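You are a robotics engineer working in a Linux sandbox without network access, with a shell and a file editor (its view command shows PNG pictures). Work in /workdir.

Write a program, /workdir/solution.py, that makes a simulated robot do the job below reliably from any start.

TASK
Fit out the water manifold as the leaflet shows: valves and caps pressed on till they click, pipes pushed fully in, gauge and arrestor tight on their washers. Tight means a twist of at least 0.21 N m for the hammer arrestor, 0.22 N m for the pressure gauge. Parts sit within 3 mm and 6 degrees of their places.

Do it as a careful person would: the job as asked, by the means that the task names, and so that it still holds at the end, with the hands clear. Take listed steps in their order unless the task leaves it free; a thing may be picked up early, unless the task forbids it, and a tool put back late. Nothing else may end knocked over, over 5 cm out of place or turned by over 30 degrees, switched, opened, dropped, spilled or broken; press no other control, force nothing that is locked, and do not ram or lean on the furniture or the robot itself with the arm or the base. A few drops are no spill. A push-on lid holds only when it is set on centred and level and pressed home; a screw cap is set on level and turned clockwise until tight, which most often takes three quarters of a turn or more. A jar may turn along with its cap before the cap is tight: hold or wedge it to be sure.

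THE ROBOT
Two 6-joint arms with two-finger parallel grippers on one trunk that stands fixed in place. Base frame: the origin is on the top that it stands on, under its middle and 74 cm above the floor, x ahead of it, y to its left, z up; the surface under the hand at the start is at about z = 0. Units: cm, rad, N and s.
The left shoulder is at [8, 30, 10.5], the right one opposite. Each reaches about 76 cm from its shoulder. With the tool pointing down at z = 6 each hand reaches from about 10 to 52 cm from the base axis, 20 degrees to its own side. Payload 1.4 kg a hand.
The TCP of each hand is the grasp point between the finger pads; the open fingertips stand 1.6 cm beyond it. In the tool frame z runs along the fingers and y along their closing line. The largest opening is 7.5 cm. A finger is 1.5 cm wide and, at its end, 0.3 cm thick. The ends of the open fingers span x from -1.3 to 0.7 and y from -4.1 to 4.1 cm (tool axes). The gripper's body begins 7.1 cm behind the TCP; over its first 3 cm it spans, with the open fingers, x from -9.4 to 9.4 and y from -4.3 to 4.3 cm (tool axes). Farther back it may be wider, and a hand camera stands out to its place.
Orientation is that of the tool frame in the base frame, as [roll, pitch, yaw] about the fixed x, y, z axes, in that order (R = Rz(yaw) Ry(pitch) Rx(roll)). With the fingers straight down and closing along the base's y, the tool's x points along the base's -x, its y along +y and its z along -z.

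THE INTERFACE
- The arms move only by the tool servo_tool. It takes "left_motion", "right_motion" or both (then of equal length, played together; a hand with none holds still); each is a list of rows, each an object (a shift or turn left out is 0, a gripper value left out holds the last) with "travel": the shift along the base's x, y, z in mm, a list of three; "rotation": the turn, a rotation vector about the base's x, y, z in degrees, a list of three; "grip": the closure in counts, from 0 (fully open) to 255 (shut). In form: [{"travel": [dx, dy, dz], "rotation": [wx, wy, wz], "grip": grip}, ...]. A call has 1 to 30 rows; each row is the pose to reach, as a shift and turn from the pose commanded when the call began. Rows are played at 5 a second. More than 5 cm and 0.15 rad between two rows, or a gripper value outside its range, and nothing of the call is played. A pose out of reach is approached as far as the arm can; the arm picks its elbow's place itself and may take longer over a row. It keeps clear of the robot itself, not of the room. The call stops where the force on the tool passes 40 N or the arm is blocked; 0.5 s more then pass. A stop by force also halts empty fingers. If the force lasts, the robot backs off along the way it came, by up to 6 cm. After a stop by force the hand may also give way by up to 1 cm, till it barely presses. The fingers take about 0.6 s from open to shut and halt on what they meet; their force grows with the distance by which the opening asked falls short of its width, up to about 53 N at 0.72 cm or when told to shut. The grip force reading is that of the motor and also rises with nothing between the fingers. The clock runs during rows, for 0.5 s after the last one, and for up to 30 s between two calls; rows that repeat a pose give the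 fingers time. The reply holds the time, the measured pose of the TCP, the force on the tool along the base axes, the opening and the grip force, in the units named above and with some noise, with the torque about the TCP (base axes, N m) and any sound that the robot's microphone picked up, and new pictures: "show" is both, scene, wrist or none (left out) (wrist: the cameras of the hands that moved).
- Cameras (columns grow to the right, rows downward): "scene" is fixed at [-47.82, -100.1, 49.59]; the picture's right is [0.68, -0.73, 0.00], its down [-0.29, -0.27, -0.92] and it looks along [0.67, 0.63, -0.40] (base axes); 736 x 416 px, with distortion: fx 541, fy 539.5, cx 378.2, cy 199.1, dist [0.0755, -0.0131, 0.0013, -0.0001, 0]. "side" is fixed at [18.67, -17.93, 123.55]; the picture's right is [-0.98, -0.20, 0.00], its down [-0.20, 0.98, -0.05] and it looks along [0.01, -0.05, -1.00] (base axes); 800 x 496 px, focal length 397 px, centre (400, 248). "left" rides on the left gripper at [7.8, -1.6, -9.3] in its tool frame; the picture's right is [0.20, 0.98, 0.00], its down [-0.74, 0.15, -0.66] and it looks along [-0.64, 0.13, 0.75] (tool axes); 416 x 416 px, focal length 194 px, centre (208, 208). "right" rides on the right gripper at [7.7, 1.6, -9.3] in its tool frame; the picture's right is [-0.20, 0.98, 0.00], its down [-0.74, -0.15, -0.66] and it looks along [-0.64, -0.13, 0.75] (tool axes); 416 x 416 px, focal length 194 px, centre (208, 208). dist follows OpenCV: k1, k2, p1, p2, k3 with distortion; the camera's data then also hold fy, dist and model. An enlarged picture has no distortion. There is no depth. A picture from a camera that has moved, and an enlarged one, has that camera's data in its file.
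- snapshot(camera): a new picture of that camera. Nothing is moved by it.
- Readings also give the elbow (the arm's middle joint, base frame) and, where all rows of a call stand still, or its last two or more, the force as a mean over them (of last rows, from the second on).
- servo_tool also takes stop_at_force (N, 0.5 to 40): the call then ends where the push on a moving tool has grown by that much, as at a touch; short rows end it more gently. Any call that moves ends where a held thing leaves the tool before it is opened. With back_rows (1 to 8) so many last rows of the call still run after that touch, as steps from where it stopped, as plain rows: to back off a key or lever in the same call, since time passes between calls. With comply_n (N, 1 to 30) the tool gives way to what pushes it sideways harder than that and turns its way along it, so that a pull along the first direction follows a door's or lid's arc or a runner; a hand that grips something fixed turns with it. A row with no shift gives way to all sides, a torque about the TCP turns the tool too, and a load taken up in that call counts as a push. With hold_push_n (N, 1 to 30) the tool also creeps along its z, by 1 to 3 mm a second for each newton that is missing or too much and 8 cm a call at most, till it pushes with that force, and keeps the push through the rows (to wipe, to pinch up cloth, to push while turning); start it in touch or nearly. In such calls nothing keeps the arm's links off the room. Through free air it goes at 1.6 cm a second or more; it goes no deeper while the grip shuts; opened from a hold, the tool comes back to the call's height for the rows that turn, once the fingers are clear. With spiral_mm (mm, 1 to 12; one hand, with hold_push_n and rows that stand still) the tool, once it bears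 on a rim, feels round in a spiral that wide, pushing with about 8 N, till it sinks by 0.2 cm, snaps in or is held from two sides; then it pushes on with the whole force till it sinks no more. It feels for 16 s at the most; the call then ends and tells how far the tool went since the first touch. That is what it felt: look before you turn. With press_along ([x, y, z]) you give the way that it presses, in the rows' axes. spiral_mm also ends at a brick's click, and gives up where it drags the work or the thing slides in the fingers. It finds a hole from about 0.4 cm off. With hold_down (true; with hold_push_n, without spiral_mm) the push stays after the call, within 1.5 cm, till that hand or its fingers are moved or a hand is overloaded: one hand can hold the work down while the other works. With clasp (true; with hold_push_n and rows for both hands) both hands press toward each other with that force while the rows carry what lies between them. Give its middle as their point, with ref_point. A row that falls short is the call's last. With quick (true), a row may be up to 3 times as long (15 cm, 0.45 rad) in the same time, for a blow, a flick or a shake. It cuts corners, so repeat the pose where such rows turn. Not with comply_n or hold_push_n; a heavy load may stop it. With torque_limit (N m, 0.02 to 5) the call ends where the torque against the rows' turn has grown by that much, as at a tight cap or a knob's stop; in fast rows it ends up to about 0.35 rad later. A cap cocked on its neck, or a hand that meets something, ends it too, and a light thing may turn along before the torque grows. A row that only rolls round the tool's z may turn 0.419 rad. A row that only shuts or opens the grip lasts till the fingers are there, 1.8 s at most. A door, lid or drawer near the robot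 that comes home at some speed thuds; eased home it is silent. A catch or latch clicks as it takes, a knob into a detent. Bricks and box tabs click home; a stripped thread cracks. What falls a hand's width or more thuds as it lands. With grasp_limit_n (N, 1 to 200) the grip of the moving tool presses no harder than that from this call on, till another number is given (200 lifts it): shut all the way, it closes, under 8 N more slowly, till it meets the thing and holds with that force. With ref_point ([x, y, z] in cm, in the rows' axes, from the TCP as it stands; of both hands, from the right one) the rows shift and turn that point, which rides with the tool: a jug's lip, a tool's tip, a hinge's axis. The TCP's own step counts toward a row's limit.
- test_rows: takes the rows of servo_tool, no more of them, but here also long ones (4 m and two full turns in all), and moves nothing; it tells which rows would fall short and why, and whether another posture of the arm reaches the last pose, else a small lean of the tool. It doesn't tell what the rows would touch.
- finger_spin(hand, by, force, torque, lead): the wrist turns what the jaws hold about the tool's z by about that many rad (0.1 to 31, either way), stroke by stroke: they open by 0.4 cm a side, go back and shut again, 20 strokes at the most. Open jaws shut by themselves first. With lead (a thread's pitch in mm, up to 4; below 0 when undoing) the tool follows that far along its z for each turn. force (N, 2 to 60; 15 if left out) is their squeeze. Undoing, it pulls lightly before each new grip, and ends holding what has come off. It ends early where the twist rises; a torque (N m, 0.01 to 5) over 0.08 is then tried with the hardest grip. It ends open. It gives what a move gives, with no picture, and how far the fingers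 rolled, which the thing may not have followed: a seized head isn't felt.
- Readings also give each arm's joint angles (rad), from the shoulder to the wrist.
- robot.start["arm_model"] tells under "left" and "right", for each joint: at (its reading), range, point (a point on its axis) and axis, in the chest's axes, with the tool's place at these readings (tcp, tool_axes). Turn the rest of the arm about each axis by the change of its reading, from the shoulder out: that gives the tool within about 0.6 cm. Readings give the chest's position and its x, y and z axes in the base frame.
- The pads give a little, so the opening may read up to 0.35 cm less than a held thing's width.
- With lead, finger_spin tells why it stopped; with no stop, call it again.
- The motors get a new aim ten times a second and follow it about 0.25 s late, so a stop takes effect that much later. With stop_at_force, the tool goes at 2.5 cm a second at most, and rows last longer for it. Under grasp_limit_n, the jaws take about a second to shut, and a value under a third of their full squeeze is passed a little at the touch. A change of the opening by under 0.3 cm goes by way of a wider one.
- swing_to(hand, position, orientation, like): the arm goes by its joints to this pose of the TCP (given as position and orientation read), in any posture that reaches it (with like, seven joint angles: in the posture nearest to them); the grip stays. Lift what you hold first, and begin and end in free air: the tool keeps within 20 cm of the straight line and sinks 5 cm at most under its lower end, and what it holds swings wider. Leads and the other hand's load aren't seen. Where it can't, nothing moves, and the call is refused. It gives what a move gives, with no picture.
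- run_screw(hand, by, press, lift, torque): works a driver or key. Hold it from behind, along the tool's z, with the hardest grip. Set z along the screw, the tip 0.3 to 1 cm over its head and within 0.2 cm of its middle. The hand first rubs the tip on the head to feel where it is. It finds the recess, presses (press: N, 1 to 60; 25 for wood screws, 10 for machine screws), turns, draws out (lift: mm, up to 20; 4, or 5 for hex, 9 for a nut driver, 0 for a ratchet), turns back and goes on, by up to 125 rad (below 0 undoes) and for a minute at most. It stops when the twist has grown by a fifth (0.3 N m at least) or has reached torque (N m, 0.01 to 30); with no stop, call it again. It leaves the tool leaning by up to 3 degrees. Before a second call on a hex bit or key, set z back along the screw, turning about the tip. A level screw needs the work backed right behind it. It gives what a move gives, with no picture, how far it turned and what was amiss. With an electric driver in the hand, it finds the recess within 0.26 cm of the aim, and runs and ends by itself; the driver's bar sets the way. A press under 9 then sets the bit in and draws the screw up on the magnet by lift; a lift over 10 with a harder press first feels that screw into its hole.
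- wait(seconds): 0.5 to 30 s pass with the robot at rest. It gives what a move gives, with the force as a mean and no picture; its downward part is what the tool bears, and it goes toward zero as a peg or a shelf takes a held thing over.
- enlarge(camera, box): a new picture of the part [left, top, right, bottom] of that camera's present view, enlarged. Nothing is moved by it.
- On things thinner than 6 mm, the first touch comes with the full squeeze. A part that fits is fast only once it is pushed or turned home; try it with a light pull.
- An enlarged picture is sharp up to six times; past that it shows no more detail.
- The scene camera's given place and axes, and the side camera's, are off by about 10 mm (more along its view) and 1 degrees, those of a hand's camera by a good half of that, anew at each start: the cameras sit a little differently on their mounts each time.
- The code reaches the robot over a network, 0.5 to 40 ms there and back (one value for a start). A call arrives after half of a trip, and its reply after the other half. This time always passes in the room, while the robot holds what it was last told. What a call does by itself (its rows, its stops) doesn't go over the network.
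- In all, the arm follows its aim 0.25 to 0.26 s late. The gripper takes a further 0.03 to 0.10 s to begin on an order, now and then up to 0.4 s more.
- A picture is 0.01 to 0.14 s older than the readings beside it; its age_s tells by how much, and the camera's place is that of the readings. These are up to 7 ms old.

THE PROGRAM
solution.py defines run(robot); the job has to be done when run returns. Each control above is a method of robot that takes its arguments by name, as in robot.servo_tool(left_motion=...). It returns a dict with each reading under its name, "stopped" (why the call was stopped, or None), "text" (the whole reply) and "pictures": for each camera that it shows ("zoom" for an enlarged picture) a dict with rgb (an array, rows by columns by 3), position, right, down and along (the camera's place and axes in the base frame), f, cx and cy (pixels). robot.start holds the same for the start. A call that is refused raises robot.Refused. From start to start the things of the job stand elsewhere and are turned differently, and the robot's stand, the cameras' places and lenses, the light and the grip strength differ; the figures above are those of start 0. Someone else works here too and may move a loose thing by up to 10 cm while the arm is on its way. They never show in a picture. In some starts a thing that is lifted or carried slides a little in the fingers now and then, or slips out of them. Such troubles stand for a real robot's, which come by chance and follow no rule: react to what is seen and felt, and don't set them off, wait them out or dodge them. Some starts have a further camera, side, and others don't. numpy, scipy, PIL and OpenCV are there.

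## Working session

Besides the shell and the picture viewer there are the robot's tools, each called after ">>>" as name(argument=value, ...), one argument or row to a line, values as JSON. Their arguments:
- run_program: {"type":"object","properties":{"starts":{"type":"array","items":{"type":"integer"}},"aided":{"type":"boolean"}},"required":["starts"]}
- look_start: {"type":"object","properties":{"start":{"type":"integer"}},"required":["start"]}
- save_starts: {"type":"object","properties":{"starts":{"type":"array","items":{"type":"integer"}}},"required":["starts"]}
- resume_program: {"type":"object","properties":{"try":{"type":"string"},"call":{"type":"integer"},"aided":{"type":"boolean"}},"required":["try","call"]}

Start 0 reads:
time_s: 0.0
left_position: [39.76, 29.47, 11.55]
left_orientation: [-3.131, -0.01, -3.138]
left_wrist_force: [-0.7, -0.2, -0.4]
left_ft_torque: [-0.03, -0.04, 0.0]
left_width: 7.5
left_gripper_force: 0.1
left_joint angles: [0.009, 0.438, 0.0, 1.33, 1.384, 1.56, 0.012]
left_elbow: [19.19, 29.89, 34.38]
right_position: [39.9, -29.48, 12.06]
right_orientation: [3.131, -0.021, 3.135]
right_wrist_force: [0.2, 0.0, 0.0]
right_ft_torque: [0.0, -0.05, 0.01]
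right_width: 7.5
right_gripper_force: 0.1
right_joint angles: [0.007, 0.457, 0.0, 1.283, 1.422, 1.56, 0.014]
right_elbow: [19.71, -29.9, 34.19]
chest position: [0.01, -0.02, 10.5]
chest axes: [[1.0, 0.0, 0.0], [0.0, 1.0, 0.0], [0.0, 0.0, 1.0]]
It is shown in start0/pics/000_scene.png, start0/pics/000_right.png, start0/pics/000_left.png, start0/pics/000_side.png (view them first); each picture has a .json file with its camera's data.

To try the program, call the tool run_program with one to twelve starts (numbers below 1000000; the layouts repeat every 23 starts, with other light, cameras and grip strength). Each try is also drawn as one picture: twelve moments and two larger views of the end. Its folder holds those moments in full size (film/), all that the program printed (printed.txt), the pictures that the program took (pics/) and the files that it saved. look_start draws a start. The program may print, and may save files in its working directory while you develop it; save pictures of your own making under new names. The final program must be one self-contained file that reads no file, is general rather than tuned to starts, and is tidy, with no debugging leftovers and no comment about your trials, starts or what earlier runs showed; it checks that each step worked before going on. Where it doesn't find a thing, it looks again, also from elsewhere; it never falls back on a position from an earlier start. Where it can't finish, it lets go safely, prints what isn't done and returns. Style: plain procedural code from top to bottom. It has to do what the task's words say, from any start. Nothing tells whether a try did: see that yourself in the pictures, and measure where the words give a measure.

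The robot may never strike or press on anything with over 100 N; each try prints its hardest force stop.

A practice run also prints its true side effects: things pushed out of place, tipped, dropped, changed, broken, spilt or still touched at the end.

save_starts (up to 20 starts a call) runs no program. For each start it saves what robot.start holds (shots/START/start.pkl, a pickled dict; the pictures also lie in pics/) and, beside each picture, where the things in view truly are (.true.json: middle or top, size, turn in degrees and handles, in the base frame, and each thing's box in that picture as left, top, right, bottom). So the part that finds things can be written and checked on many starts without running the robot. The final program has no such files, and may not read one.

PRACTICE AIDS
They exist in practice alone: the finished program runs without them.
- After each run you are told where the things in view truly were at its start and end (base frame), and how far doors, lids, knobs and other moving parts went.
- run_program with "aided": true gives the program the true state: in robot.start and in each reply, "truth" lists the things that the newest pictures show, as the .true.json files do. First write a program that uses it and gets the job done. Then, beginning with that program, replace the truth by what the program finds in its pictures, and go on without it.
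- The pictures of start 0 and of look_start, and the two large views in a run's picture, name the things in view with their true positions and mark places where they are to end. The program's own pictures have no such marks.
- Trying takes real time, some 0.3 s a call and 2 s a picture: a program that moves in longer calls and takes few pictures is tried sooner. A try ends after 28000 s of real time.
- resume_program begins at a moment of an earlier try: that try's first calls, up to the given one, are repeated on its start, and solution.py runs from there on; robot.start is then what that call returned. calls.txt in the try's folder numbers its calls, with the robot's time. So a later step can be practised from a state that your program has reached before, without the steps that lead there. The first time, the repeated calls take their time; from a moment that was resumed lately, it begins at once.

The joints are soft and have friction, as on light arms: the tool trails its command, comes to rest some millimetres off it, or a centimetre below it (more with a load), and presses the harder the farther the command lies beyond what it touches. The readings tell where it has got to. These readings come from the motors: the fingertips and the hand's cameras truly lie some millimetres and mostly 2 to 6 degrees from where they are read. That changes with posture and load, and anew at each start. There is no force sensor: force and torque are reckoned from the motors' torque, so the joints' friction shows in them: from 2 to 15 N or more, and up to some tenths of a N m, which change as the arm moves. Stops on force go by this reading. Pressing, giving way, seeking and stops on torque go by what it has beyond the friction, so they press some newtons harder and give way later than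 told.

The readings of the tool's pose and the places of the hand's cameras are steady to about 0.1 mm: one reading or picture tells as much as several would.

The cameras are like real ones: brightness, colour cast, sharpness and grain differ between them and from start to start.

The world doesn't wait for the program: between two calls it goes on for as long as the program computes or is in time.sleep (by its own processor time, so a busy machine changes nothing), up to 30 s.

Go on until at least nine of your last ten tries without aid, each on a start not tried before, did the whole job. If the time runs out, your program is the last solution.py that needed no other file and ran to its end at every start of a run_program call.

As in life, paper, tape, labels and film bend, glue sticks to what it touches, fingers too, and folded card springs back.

```bash
cd /workdir; ls -laR . | head -50; for f in start0/pics/*.json; do echo $f; cat $f; echo; done; nproc; free -g; python3 -V
```

```text
.:
total 16
drwxr-xr-x  4 agent agent 4096 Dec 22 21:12 .
drwxr-xr-x 22 root  root  4096 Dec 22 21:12 ..
drwxr-xr-x  2 agent agent 4096 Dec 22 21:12 pics
drwxr-xr-x  3 agent agent 4096 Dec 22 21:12 start0

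./pics:
total 8
drwxr-xr-x 2 agent agent 4096 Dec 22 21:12 .
drwxr-xr-x 4 agent agent 4096 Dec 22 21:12 ..

./start0:
total 12
drwxr-xr-x 3 agent agent 4096 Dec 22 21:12 .
drwxr-xr-x 4 agent agent 4096 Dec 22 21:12 ..
drwxr-xr-x 2 agent agent 4096 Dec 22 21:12 pics

./start0/pics:
total 1412
drwxr-xr-x 2 agent agent   4096 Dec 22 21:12 .
drwxr-xr-x 3 agent agent   4096 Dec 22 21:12 ..
-rw-r--r-- 1 agent agent    196 Jan  1  1970 000_left.json
-rw-r--r-- 1 agent agent 200273 Jan  1  1970 000_left.png
-rw-r--r-- 1 agent agent    193 Jan  1  1970 000_right.json
-rw-r--r-- 1 agent agent 239986 Jan  1  1970 000_right.png
-rw-r--r-- 1 agent agent    275 Jan  1  1970 000_scene.json
-rw-r--r-- 1 agent agent 461286 Jan  1  1970 000_scene.png
-rw-r--r-- 1 agent agent    197 Jan  1  1970 000_side.json
-rw-r--r-- 1 agent agent 515974 Jan  1  1970 000_side.png
start0/pics/000_left.json
{"position": [32.06, 28.01, 20.94], "right": [-0.2056, 0.9786, -0.0091], "down": [0.7453, 0.1626, 0.6467], "along": [0.6342, 0.1262, -0.7627], "f": 193.9, "cx": 208.0, "cy": 208.0, "age_s": 0.046}
start0/pics/000_right.json
{"position": [32.42, -27.98, 21.55], "right": [0.2093, 0.9778, 0.0048], "down": [0.752, -0.164, 0.6384], "along": [0.6251, -0.13, -0.7697], "f": 193.9, "cx": 208.0, "cy": 208.0, "age_s": 0.021}
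start0/pics/000_scene.json
{"position": [-47.82, -100.1, 49.59], "right": [0.6828, -0.7306, 0.0], "down": [-0.2936, -0.2744, -0.9157], "along": [0.669, 0.6252, -0.4018], "f": 541.0, "cx": 378.2, "cy": 199.1, "fy": 539.5, "dist": [0.0755, -0.0131, 0.0013, -0.0001, 0], "model": "radial", "age_s": 0.044}
start0/pics/000_side.json
{"position": [18.67, -17.93, 123.55], "right": [-0.9802, -0.198, 0.0], "down": [-0.1977, 0.9788, -0.0535], "along": [0.0106, -0.0525, -0.9986], "f": 397.3, "cx": 400.0, "cy": 248.0, "age_s": 0.027}
2
               total        used        free      shared  buff/cache   available
Mem:               3           0           3           0           0           3
Swap:              0           0           0
Python 3.13.15
```

View /workdir/start0/pics/000_scene.png

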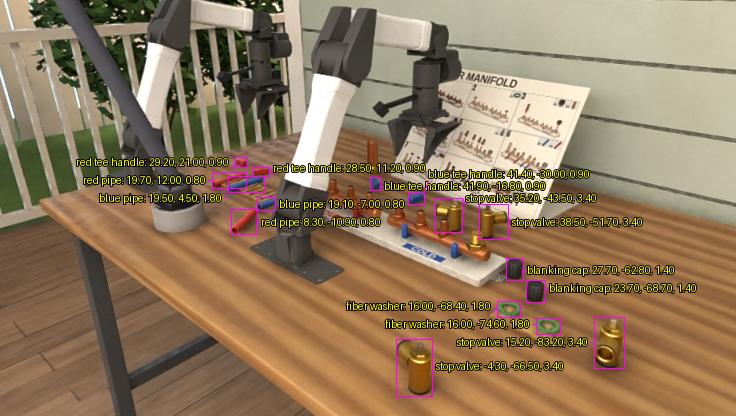

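View /workdir/start0/pics/000_side.png

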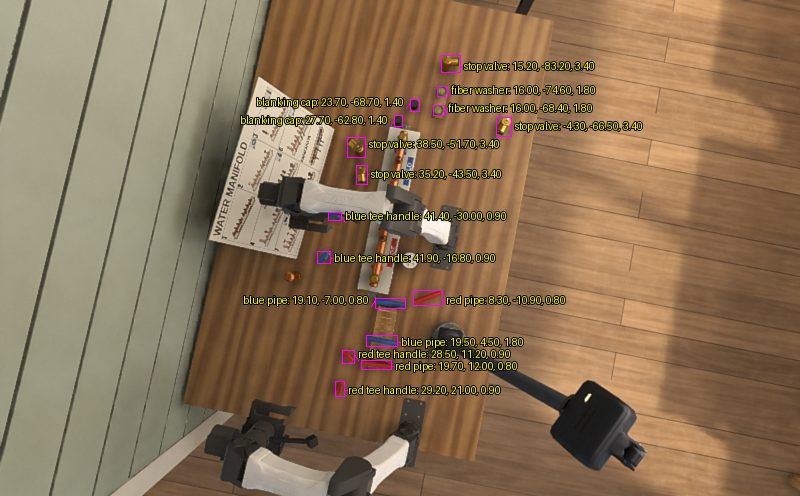

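View /workdir/start0/pics/000_left.png

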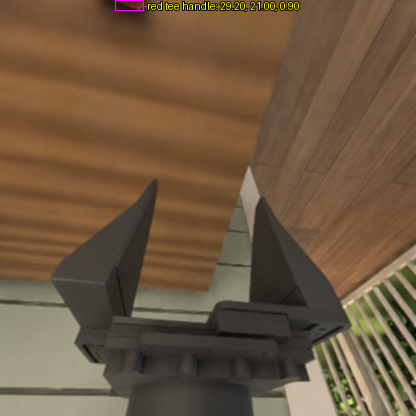

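View /workdir/start0/pics/000_right.png

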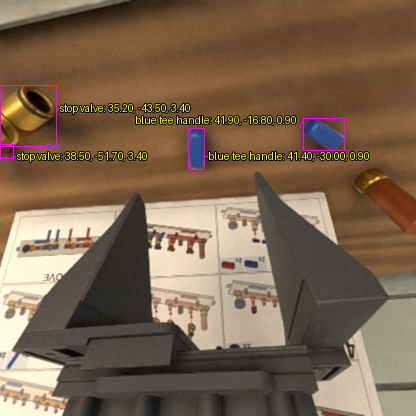

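>>> save_starts(
  starts=[0,1,2,3,4,5,6,7,8,9,10,11,12,13,14,15,16,17,18,19],
)

```text
shots/0: start.pkl, pics/000_scene.true.json, pics/000_right.true.json, pics/000_left.true.json, pics/000_side.true.json
shots/1: start.pkl, pics/000_scene.true.json, pics/000_right.true.json, pics/000_left.true.json, pics/000_side.true.json
shots/2: start.pkl, pics/000_scene.true.json, pics/000_right.true.json, pics/000_left.true.json, pics/000_side.true.json
shots/3: start.pkl, pics/000_scene.true.json, pics/000_right.true.json, pics/000_left.true.json, pics/000_side.true.json
shots/4: start.pkl, pics/000_scene.true.json, pics/000_right.true.json, pics/000_left.true.json, pics/000_side.true.json
shots/5: start.pkl, pics/000_scene.true.json, pics/000_right.true.json, pics/000_left.true.json, pics/000_side.true.json
shots/6: start.pkl, pics/000_scene.true.json, pics/000_right.true.json, pics/000_left.true.json, pics/000_side.true.json
shots/7: start.pkl, pics/000_scene.true.json, pics/000_right.true.json, pics/000_left.true.json, pics/000_side.true.json
shots/8: start.pkl, pics/000_scene.true.json, pics/000_right.true.json, pics/000_left.true.json, pics/000_side.true.json
shots/9: start.pkl, pics/000_scene.true.json, pics/000_right.true.json, pics/000_left.true.json, pics/000_side.true.json
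shots/10: start.pkl, pics/000_scene.true.json, pics/000_right.true.json, pics/000_left.true.json, pics/000_side.true.json
shots/11: start.pkl, pics/000_scene.true.json, pics/000_right.true.json, pics/000_left.true.json, pics/000_side.true.json
shots/12: start.pkl, pics/000_scene.true.json, pics/000_right.true.json, pics/000_left.true.json, pics/000_side.true.json
shots/13: start.pkl, pics/000_scene.true.json, pics/000_right.true.json, pics/000_left.true.json, pics/000_side.true.json
shots/14: start.pkl, pics/000_scene.true.json, pics/000_right.true.json, pics/000_left.true.json, pics/000_side.true.json
shots/15: start.pkl, pics/000_scene.true.json, pics/000_right.true.json, pics/000_left.true.json, pics/000_side.true.json
shots/16: start.pkl, pics/000_scene.true.json, pics/000_right.true.json, pics/000_left.true.json, pics/000_side.true.json
shots/17: start.pkl, pics/000_scene.true.json, pics/000_right.true.json, pics/000_left.true.json, pics/000_side.true.json
shots/18: start.pkl, pics/000_scene.true.json, pics/000_right.true.json, pics/000_left.true.json, pics/000_side.true.json
shots/19: start.pkl, pics/000_scene.true.json, pics/000_right.true.json, pics/000_left.true.json, pics/000_side.true.json
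```

>>> look_start(
  start=1,
)

```text
time_s: 0.0
left_position: [39.75, 29.43, 11.57]
left_orientation: [-3.129, -0.009, -3.14]
left_wrist_force: [0.3, -1.3, 0.6]
left_ft_torque: [-0.05, 0.01, 0.01]
left_width: 7.51
left_gripper_force: 0.2
left_joint angles: [0.009, 0.436, 0.0, 1.33, 1.384, 1.559, 0.01]
left_elbow: [19.2, 29.9, 34.4]
right_position: [39.81, -29.48, 12.08]
right_orientation: [3.131, -0.023, 3.138]
right_wrist_force: [-0.1, -0.7, -0.2]
right_ft_torque: [0.03, 0.02, -0.02]
right_width: 7.51
right_gripper_force: 0.0
right_joint angles: [0.009, 0.456, 0.0, 1.286, 1.424, 1.559, 0.012]
right_elbow: [19.59, -29.9, 34.18]
chest position: [0.01, 0.01, 10.49]
chest axes: [[1.0, 0.0, 0.0], [0.0, 1.0, 0.0], [0.0, 0.0, 1.0]]
pictures: runs/002_start1/pics/000_scene.png, runs/002_start1/pics/000_right.png, runs/002_start1/pics/000_left.png, runs/002_start1/pics/000_side.png
```

```bash
cd /workdir; ls shots/0 shots/0/pics; cat shots/0/pics/000_scene.true.json; echo; cat shots/0/pics/000_side.true.json; python3 -c "
import pickle
d=pickle.load(open('shots/0/start.pkl','rb'))
for k,v in d.items():
    if k!='pictures': print(k,v)
for k,v in d['pictures'].items(): print(k,{a:(b if a!='rgb' else b.shape) for a,b in v.items()})
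"; pip list 2>/dev/null
```

```text
shots/0:
pics
start.pkl

shots/0/pics:
000_left.json
000_left.png
000_left.true.json
000_right.json
000_right.png
000_right.true.json
000_scene.json
000_scene.png
000_scene.true.json
000_side.json
000_side.png
000_side.true.json
{"time_s": 0.0, "things": [{"name": "red tee handle", "centre": [29.2, 21.0, 0.9], "size": [4.0, 1.6, 1.8], "yaw": -97.0, "tilt": 0, "foot_top_z": [0.0, 1.8], "box": [235, 157, 247, 167]}, {"name": "red pipe", "centre": [19.7, 12.0, 0.8], "size": [1.6, 1.6, 9.0], "yaw": -87.0, "tilt": 90, "foot_top_z": [-0.3, 1.9], "box": [212, 172, 246, 188]}, {"name": "red tee handle", "centre": [28.5, 11.2, 0.9], "size": [4.0, 1.6, 1.8], "yaw": -37.0, "tilt": 0, "foot_top_z": [0.0, 1.8], "box": [253, 167, 269, 176]}, {"name": "red pipe", "centre": [8.3, -10.9, 0.8], "size": [1.6, 1.6, 9.0], "yaw": -60.0, "tilt": 90, "foot_top_z": [-0.2, 1.7], "box": [231, 209, 257, 234]}, {"name": "blue tee handle", "centre": [41.9, -16.8, 0.9], "size": [4.0, 1.6, 1.8], "yaw": -123.0, "tilt": 0, "foot_top_z": [0.0, 1.8], "box": [370, 177, 380, 190]}, {"name": "blue pipe", "centre": [19.5, 4.5, 1.8], "size": [1.6, 1.6, 9.0], "yaw": -90.0, "tilt": 90, "foot_top_z": [0.8, 2.7], "box": [228, 176, 264, 192]}, {"name": "blue tee handle", "centre": [41.4, -30.0, 0.9], "size": [4.0, 1.6, 1.8], "yaw": -10.0, "tilt": 0, "foot_top_z": [0.0, 1.8], "box": [408, 192, 424, 204]}, {"name": "blue pipe", "centre": [19.1, -7.0, 0.8], "size": [1.6, 1.6, 9.0], "yaw": -87.0, "tilt": 90, "foot_top_z": [-0.2, 1.7], "box": [257, 197, 275, 210]}, {"name": "fiber washer", "centre": [16.0, -68.4, 1.8], "size": [3.2, 3.2, 0.5], "yaw": -90.0, "tilt": 0, "foot_top_z": [1.5, 2.0], "box": [497, 301, 520, 317]}, {"name": "fiber washer", "centre": [16.0, -74.6, 1.8], "size":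 [3.2, 3.2, 0.5], "yaw": -90.0, "tilt": 0, "foot_top_z": [1.5, 2.0], "box": [536, 318, 560, 334]}, {"name": "stop valve", "centre": [35.2, -43.5, 3.4], "size": [2.8, 5.2, 6.8], "yaw": -163.0, "tilt": 0, "foot_top_z": [0.0, 6.8], "box": [435, 198, 462, 232]}, {"name": "stop valve", "centre": [-4.3, -66.5, 3.4], "size": [2.8, 5.2, 6.8], "yaw": 164.0, "tilt": 0, "foot_top_z": [0.0, 6.8], "box": [396, 339, 432, 396]}, {"name": "stop valve", "centre": [38.5, -51.7, 3.4], "size": [2.8, 5.2, 6.8], "yaw": 56.0, "tilt": 0, "foot_top_z": [0.0, 6.8], "box": [479, 204, 508, 239]}, {"name": "stop valve", "centre": [15.2, -83.2, 3.4], "size": [2.8, 5.2, 6.8], "yaw": -80.0, "tilt": 0, "foot_top_z": [0.0, 6.8], "box": [594, 317, 624, 368]}, {"name": "blanking cap", "centre": [27.7, -62.8, 1.4], "size": [2.6, 2.6, 2.8], "yaw": -153.0, "tilt": 0, "foot_top_z": [0.0, 2.8], "box": [506, 258, 523, 280]}, {"name": "blanking cap", "centre": [23.7, -68.7, 1.4], "size": [2.6, 2.6, 2.8], "yaw": -177.0, "tilt": 0, "foot_top_z": [0.0, 2.8], "box": [526, 280, 545, 302]}]}
{"time_s": 0.0, "things": [{"name": "red tee handle", "centre": [29.2, 21.0, 0.9], "size": [4.0, 1.6, 1.8], "yaw": -97.0, "tilt": 0, "foot_top_z": [0.0, 1.8], "box": [335, 381, 344, 396]}, {"name": "red pipe", "centre": [19.7, 12.0, 0.8], "size": [1.6, 1.6, 9.0], "yaw": -87.0, "tilt": 90, "foot_top_z": [-0.3, 1.9], "box": [361, 360, 391, 369]}, {"name": "red tee handle", "centre": [28.5, 11.2, 0.9], "size": [4.0, 1.6, 1.8], "yaw": -37.0, "tilt": 0, "foot_top_z": [0.0, 1.8], "box": [342, 350, 354, 363]}, {"name": "red pipe", "centre": [8.3, -10.9, 0.8], "size": [1.6, 1.6, 9.0], "yaw": -60.0, "tilt": 90, "foot_top_z": [-0.2, 1.7], "box": [413, 290, 442, 305]}, {"name": "blue tee handle", "centre": [41.9, -16.8, 0.9], "size": [4.0, 1.6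, 1.8], "yaw": -123.0, "tilt": 0, "foot_top_z": [0.0, 1.8], "box": [317, 251, 330, 263]}, {"name": "blue pipe", "centre": [19.5, 4.5, 1.8], "size": [1.6, 1.6, 9.0], "yaw": -90.0, "tilt": 90, "foot_top_z": [0.8, 2.7], "box": [366, 335, 397, 346]}, {"name": "blue tee handle", "centre": [41.4, -30.0, 0.9], "size": [4.0, 1.6, 1.8], "yaw": -10.0, "tilt": 0, "foot_top_z": [0.0, 1.8], "box": [328, 212, 341, 220]}, {"name": "blue pipe", "centre": [19.1, -7.0, 0.8], "size": [1.6, 1.6, 9.0], "yaw": -87.0, "tilt": 90, "foot_top_z": [-0.2, 1.7], "box": [375, 298, 405, 308]}, {"name": "fiber washer", "centre": [16.0, -68.4, 1.8], "size": [3.2, 3.2, 0.5], "yaw": -90.0, "tilt": 0, "foot_top_z": [1.5, 2.0], "box": [433, 105, 444, 115]}, {"name": "fiber washer", "centre": [16.0, -74.6, 1.8], "size": [3.2, 3.2, 0.5], "yaw": -90.0, "tilt": 0, "foot_top_z": [1.5, 2.0], "box": [437, 86, 447, 96]}, {"name": "stop valve", "centre": [35.2, -43.5, 3.4], "size": [2.8, 5.2, 6.8], "yaw": -163.0, "tilt": 0, "foot_top_z": [0.0, 6.8], "box": [356, 165, 367, 184]}, {"name": "stop valve", "centre": [-4.3, -66.5, 3.4], "size": [2.8, 5.2, 6.8], "yaw": 164.0, "tilt": 0, "foot_top_z": [0.0, 6.8], "box": [496, 117, 511, 136]}, {"name": "stop valve", "centre": [38.5, -51.7, 3.4], "size": [2.8, 5.2, 6.8], "yaw": 56.0, "tilt": 0, "foot_top_z": [0.0, 6.8], "box": [347, 137, 365, 157]}, {"name": "stop valve", "centre": [15.2, -83.2, 3.4], "size": [2.8, 5.2, 6.8], "yaw": -80.0, "tilt": 0, "foot_top_z": [0.0, 6.8], "box": [441, 55, 460, 72]}, {"name": "blanking cap", "centre": [27.7, -62.8, 1.4], "size": [2.6, 2.6, 2.8], "yaw": -153.0, "tilt": 0, "foot_top_z": [0.0, 2.8], "box": [394, 115, 402, 126]}, {"name": "blanking cap", "centre": [23.7, -68.7, 1.4], "size": [2.6, 2.6, 2.8], "yaw": -177.0, "tilt": 0, "foot_top_z":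 [0.0, 2.8], "box": [410, 99, 419, 111]}]}stopped None
text time_s: 0.0
left_position: [39.76, 29.47, 11.55]
left_orientation: [-3.131, -0.01, -3.138]
left_wrist_force: [-0.7, -0.2, -0.4]
left_ft_torque: [-0.03, -0.04, 0.0]
left_width: 7.5
left_gripper_force: 0.1
left_joint angles: [0.009, 0.438, 0.0, 1.33, 1.384, 1.56, 0.012]
left_elbow: [19.19, 29.89, 34.38]
right_position: [39.9, -29.48, 12.06]
right_orientation: [3.131, -0.021, 3.135]
right_wrist_force: [0.2, 0.0, 0.0]
right_ft_torque: [0.0, -0.05, 0.01]
right_width: 7.5
right_gripper_force: 0.1
right_joint angles: [0.007, 0.457, 0.0, 1.283, 1.422, 1.56, 0.014]
right_elbow: [19.71, -29.9, 34.19]
chest position: [0.01, -0.02, 10.5]
chest axes: [[1.0, 0.0, 0.0], [0.0, 1.0, 0.0], [0.0, 0.0, 1.0]]
time_s 0.0
left_position [39.76, 29.47, 11.55]
left_orientation [-3.131, -0.01, -3.138]
left_wrist_force [-0.7, -0.2, -0.4]
left_ft_torque [-0.03, -0.04, 0.0]
left_width 7.5
left_gripper_force 0.1
left_joint angles [0.009, 0.438, 0.0, 1.33, 1.384, 1.56, 0.012]
left_elbow [19.19, 29.89, 34.38]
right_position [39.9, -29.48, 12.06]
right_orientation [3.131, -0.021, 3.135]
right_wrist_force [0.2, 0.0, 0.0]
right_ft_torque [0.0, -0.05, 0.01]
right_width 7.5
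right_gripper_force 0.1
right_joint angles [0.007, 0.457, 0.0, 1.283, 1.422, 1.56, 0.014]
right_elbow [19.71, -29.9, 34.19]
chest position [0.01, -0.02, 10.5]
chest axes [[1.0, 0.0, 0.0], [0.0, 1.0, 0.0], [0.0, 0.0, 1.0]]
arm_model {'left': {'at': [0.00873, 0.4379, 0.0, 1.32942, 1.3844, 1.55963, 0.01134], 'range': [[-2.58309, 3.01942], [-1.53589, 2.05949], [0.0, 0.0], [0.03491, 3.05433], [-1.53589, 1.53589], [0.03491, 3.10669], [-2.05949, 2.05949]], 'point': [[6.0, 30.0, -4.09], [8.0, 29.98, 0.0], [8.0, 29.98, 0.0], [19.2, 29.88, 23.91], [44.39, 29.66, 25.01], [48.27, 29.63, 17.57], [44.28, 29.63, 14.08]], 'axis': [[0.0, 0.0, -1.0], [0.0087, 1.0, 0.0], [0.0, 0.0, 0.0], [0.0087, 1.0, 0.0], [0.0087, 1.0, 0.0], [0.9999, -0.0087, -0.0102], [0.0103, 0.0111, 0.9999]], 'slides': [False, False, False, False, False, False, False], 'tcp': [39.75, 29.47, 1.03], 'tool_axes': [[-0.9999, -0.0027, 0.0103], [-0.0028, 0.9999, -0.011], [-0.0103, -0.0111, -0.9999]]}, 'right': {'at': [0.00785, 0.45728, 0.0, 1.28299, 1.42279, 1.56015, 0.01431], 'range': [[-2.58309, 3.01942], [-1.53589, 2.05949], [0.0, 0.0], [0.03491, 3.05433], [-1.53589, 1.53589], [0.03491, 3.10669], [-2.05949, 2.05949]], 'point': [[6.0, -30.0, -4.09], [8.0, -29.98, 0.0], [8.0, -29.98, 0.0], [19.65, -29.89, 23.69], [44.81, -29.69, 25.48], [48.61, -29.67, 17.99], [44.58, -29.66, 14.55]], 'axis': [[0.0, 0.0, 1.0], [-0.0078, 1.0, 0.0], [0.0, 0.0, 0.0], [-0.0078, 1.0, 0.0], [-0.0078, 1.0, 0.0], [-0.9997, -0.0078, 0.0214], [-0.0215, 0.0105, -0.9997]], 'slides': [False, False, False, False, False, False, False], 'tcp': [39.9, -29.49, 1.55], 'tool_axes': [[-0.9997, 0.0064, 0.0216], [0.0067, 0.9999, 0.0104], [-0.0215, 0.0105, -0.9997]]}}
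scene {'position': array([ -47.82, -100.1 ,   49.59]), 'right': array([ 0.6828, -0.7306,  0.    ]), 'down': array([-0.2936, -0.2744, -0.9157]), 'along': array([ 0.669 ,  0.6252, -0.4018]), 'f': 541.0, 'cx': 378.2, 'cy': 199.1, 'fy': 539.5, 'dist': array([ 0.0755, -0.0131,  0.0013, -0.0001,  0.    ]), 'model': 'radial', 'age_s': 0.044, 'rgb': (416, 736, 3)}
right {'position': array([ 32.42, -27.98,  21.55]), 'right': array([0.2093, 0.9778, 0.0048]), 'down': array([ 0.752 , -0.164 ,  0.6384]), 'along': array([ 0.6251, -0.13  , -0.7697]), 'f': 193.9, 'cx': 208.0, 'cy': 208.0, 'age_s': 0.021, 'rgb': (416, 416, 3)}
left {'position': array([32.06, 28.01, 20.94]), 'right': array([-0.2056,  0.9786, -0.0091]), 'down': array([0.7453, 0.1626, 0.6467]), 'along': array([ 0.6342,  0.1262, -0.7627]), 'f': 193.9, 'cx': 208.0, 'cy': 208.0, 'age_s': 0.046, 'rgb': (416, 416, 3)}
side {'position': array([ 18.67, -17.93, 123.55]), 'right': array([-0.9802, -0.198 ,  0.    ]), 'down': array([-0.1977,  0.9788, -0.0535]), 'along': array([ 0.0106, -0.0525, -0.9986]), 'f': 397.3, 'cx': 400.0, 'cy': 248.0, 'age_s': 0.027, 'rgb': (496, 800, 3)}
```

View /workdir/runs/002_start1/pics/000_scene.png

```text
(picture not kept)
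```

View /workdir/runs/002_start1/pics/000_side.png

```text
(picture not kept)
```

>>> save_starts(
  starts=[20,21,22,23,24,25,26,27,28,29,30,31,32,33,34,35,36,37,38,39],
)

```text
shots/20: start.pkl, pics/000_scene.true.json, pics/000_right.true.json, pics/000_left.true.json, pics/000_side.true.json
shots/21: start.pkl, pics/000_scene.true.json, pics/000_right.true.json, pics/000_left.true.json, pics/000_side.true.json
shots/22: start.pkl, pics/000_scene.true.json, pics/000_right.true.json, pics/000_left.true.json, pics/000_side.true.json
shots/23: start.pkl, pics/000_scene.true.json, pics/000_right.true.json, pics/000_left.true.json, pics/000_side.true.json
shots/24: start.pkl, pics/000_scene.true.json, pics/000_right.true.json, pics/000_left.true.json, pics/000_side.true.json
shots/25: start.pkl, pics/000_scene.true.json, pics/000_right.true.json, pics/000_left.true.json, pics/000_side.true.json
shots/26: start.pkl, pics/000_scene.true.json, pics/000_right.true.json, pics/000_left.true.json, pics/000_side.true.json
shots/27: start.pkl, pics/000_scene.true.json, pics/000_right.true.json, pics/000_left.true.json, pics/000_side.true.json
shots/28: start.pkl, pics/000_scene.true.json, pics/000_right.true.json, pics/000_left.true.json, pics/000_side.true.json
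shots/29: start.pkl, pics/000_scene.true.json, pics/000_right.true.json, pics/000_left.true.json, pics/000_side.true.json
shots/30: start.pkl, pics/000_scene.true.json, pics/000_right.true.json, pics/000_left.true.json, pics/000_side.true.json
shots/31: start.pkl, pics/000_scene.true.json, pics/000_right.true.json, pics/000_left.true.json, pics/000_side.true.json
shots/32: start.pkl, pics/000_scene.true.json, pics/000_right.true.json, pics/000_left.true.json, pics/000_side.true.json
shots/33: start.pkl, pics/000_scene.true.json, pics/000_right.true.json, pics/000_left.true.json, pics/000_side.true.json
shots/34: start.pkl, pics/000_scene.true.json, pics/000_right.true.json, pics/000_left.true.json, pics/000_side.true.json
shots/35: start.pkl, pics/000_scene.true.json, pics/000_right.true.json, pics/000_left.true.json, pics/000_side.true.json
shots/36: start.pkl, pics/000_scene.true.json, pics/000_right.true.json, pics/000_left.true.json, pics/000_side.true.json
shots/37: start.pkl, pics/000_scene.true.json, pics/000_right.true.json, pics/000_left.true.json, pics/000_side.true.json
shots/38: start.pkl, pics/000_scene.true.json, pics/000_right.true.json, pics/000_left.true.json, pics/000_side.true.json
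shots/39: start.pkl, pics/000_scene.true.json, pics/000_right.true.json, pics/000_left.true.json, pics/000_side.true.json
```

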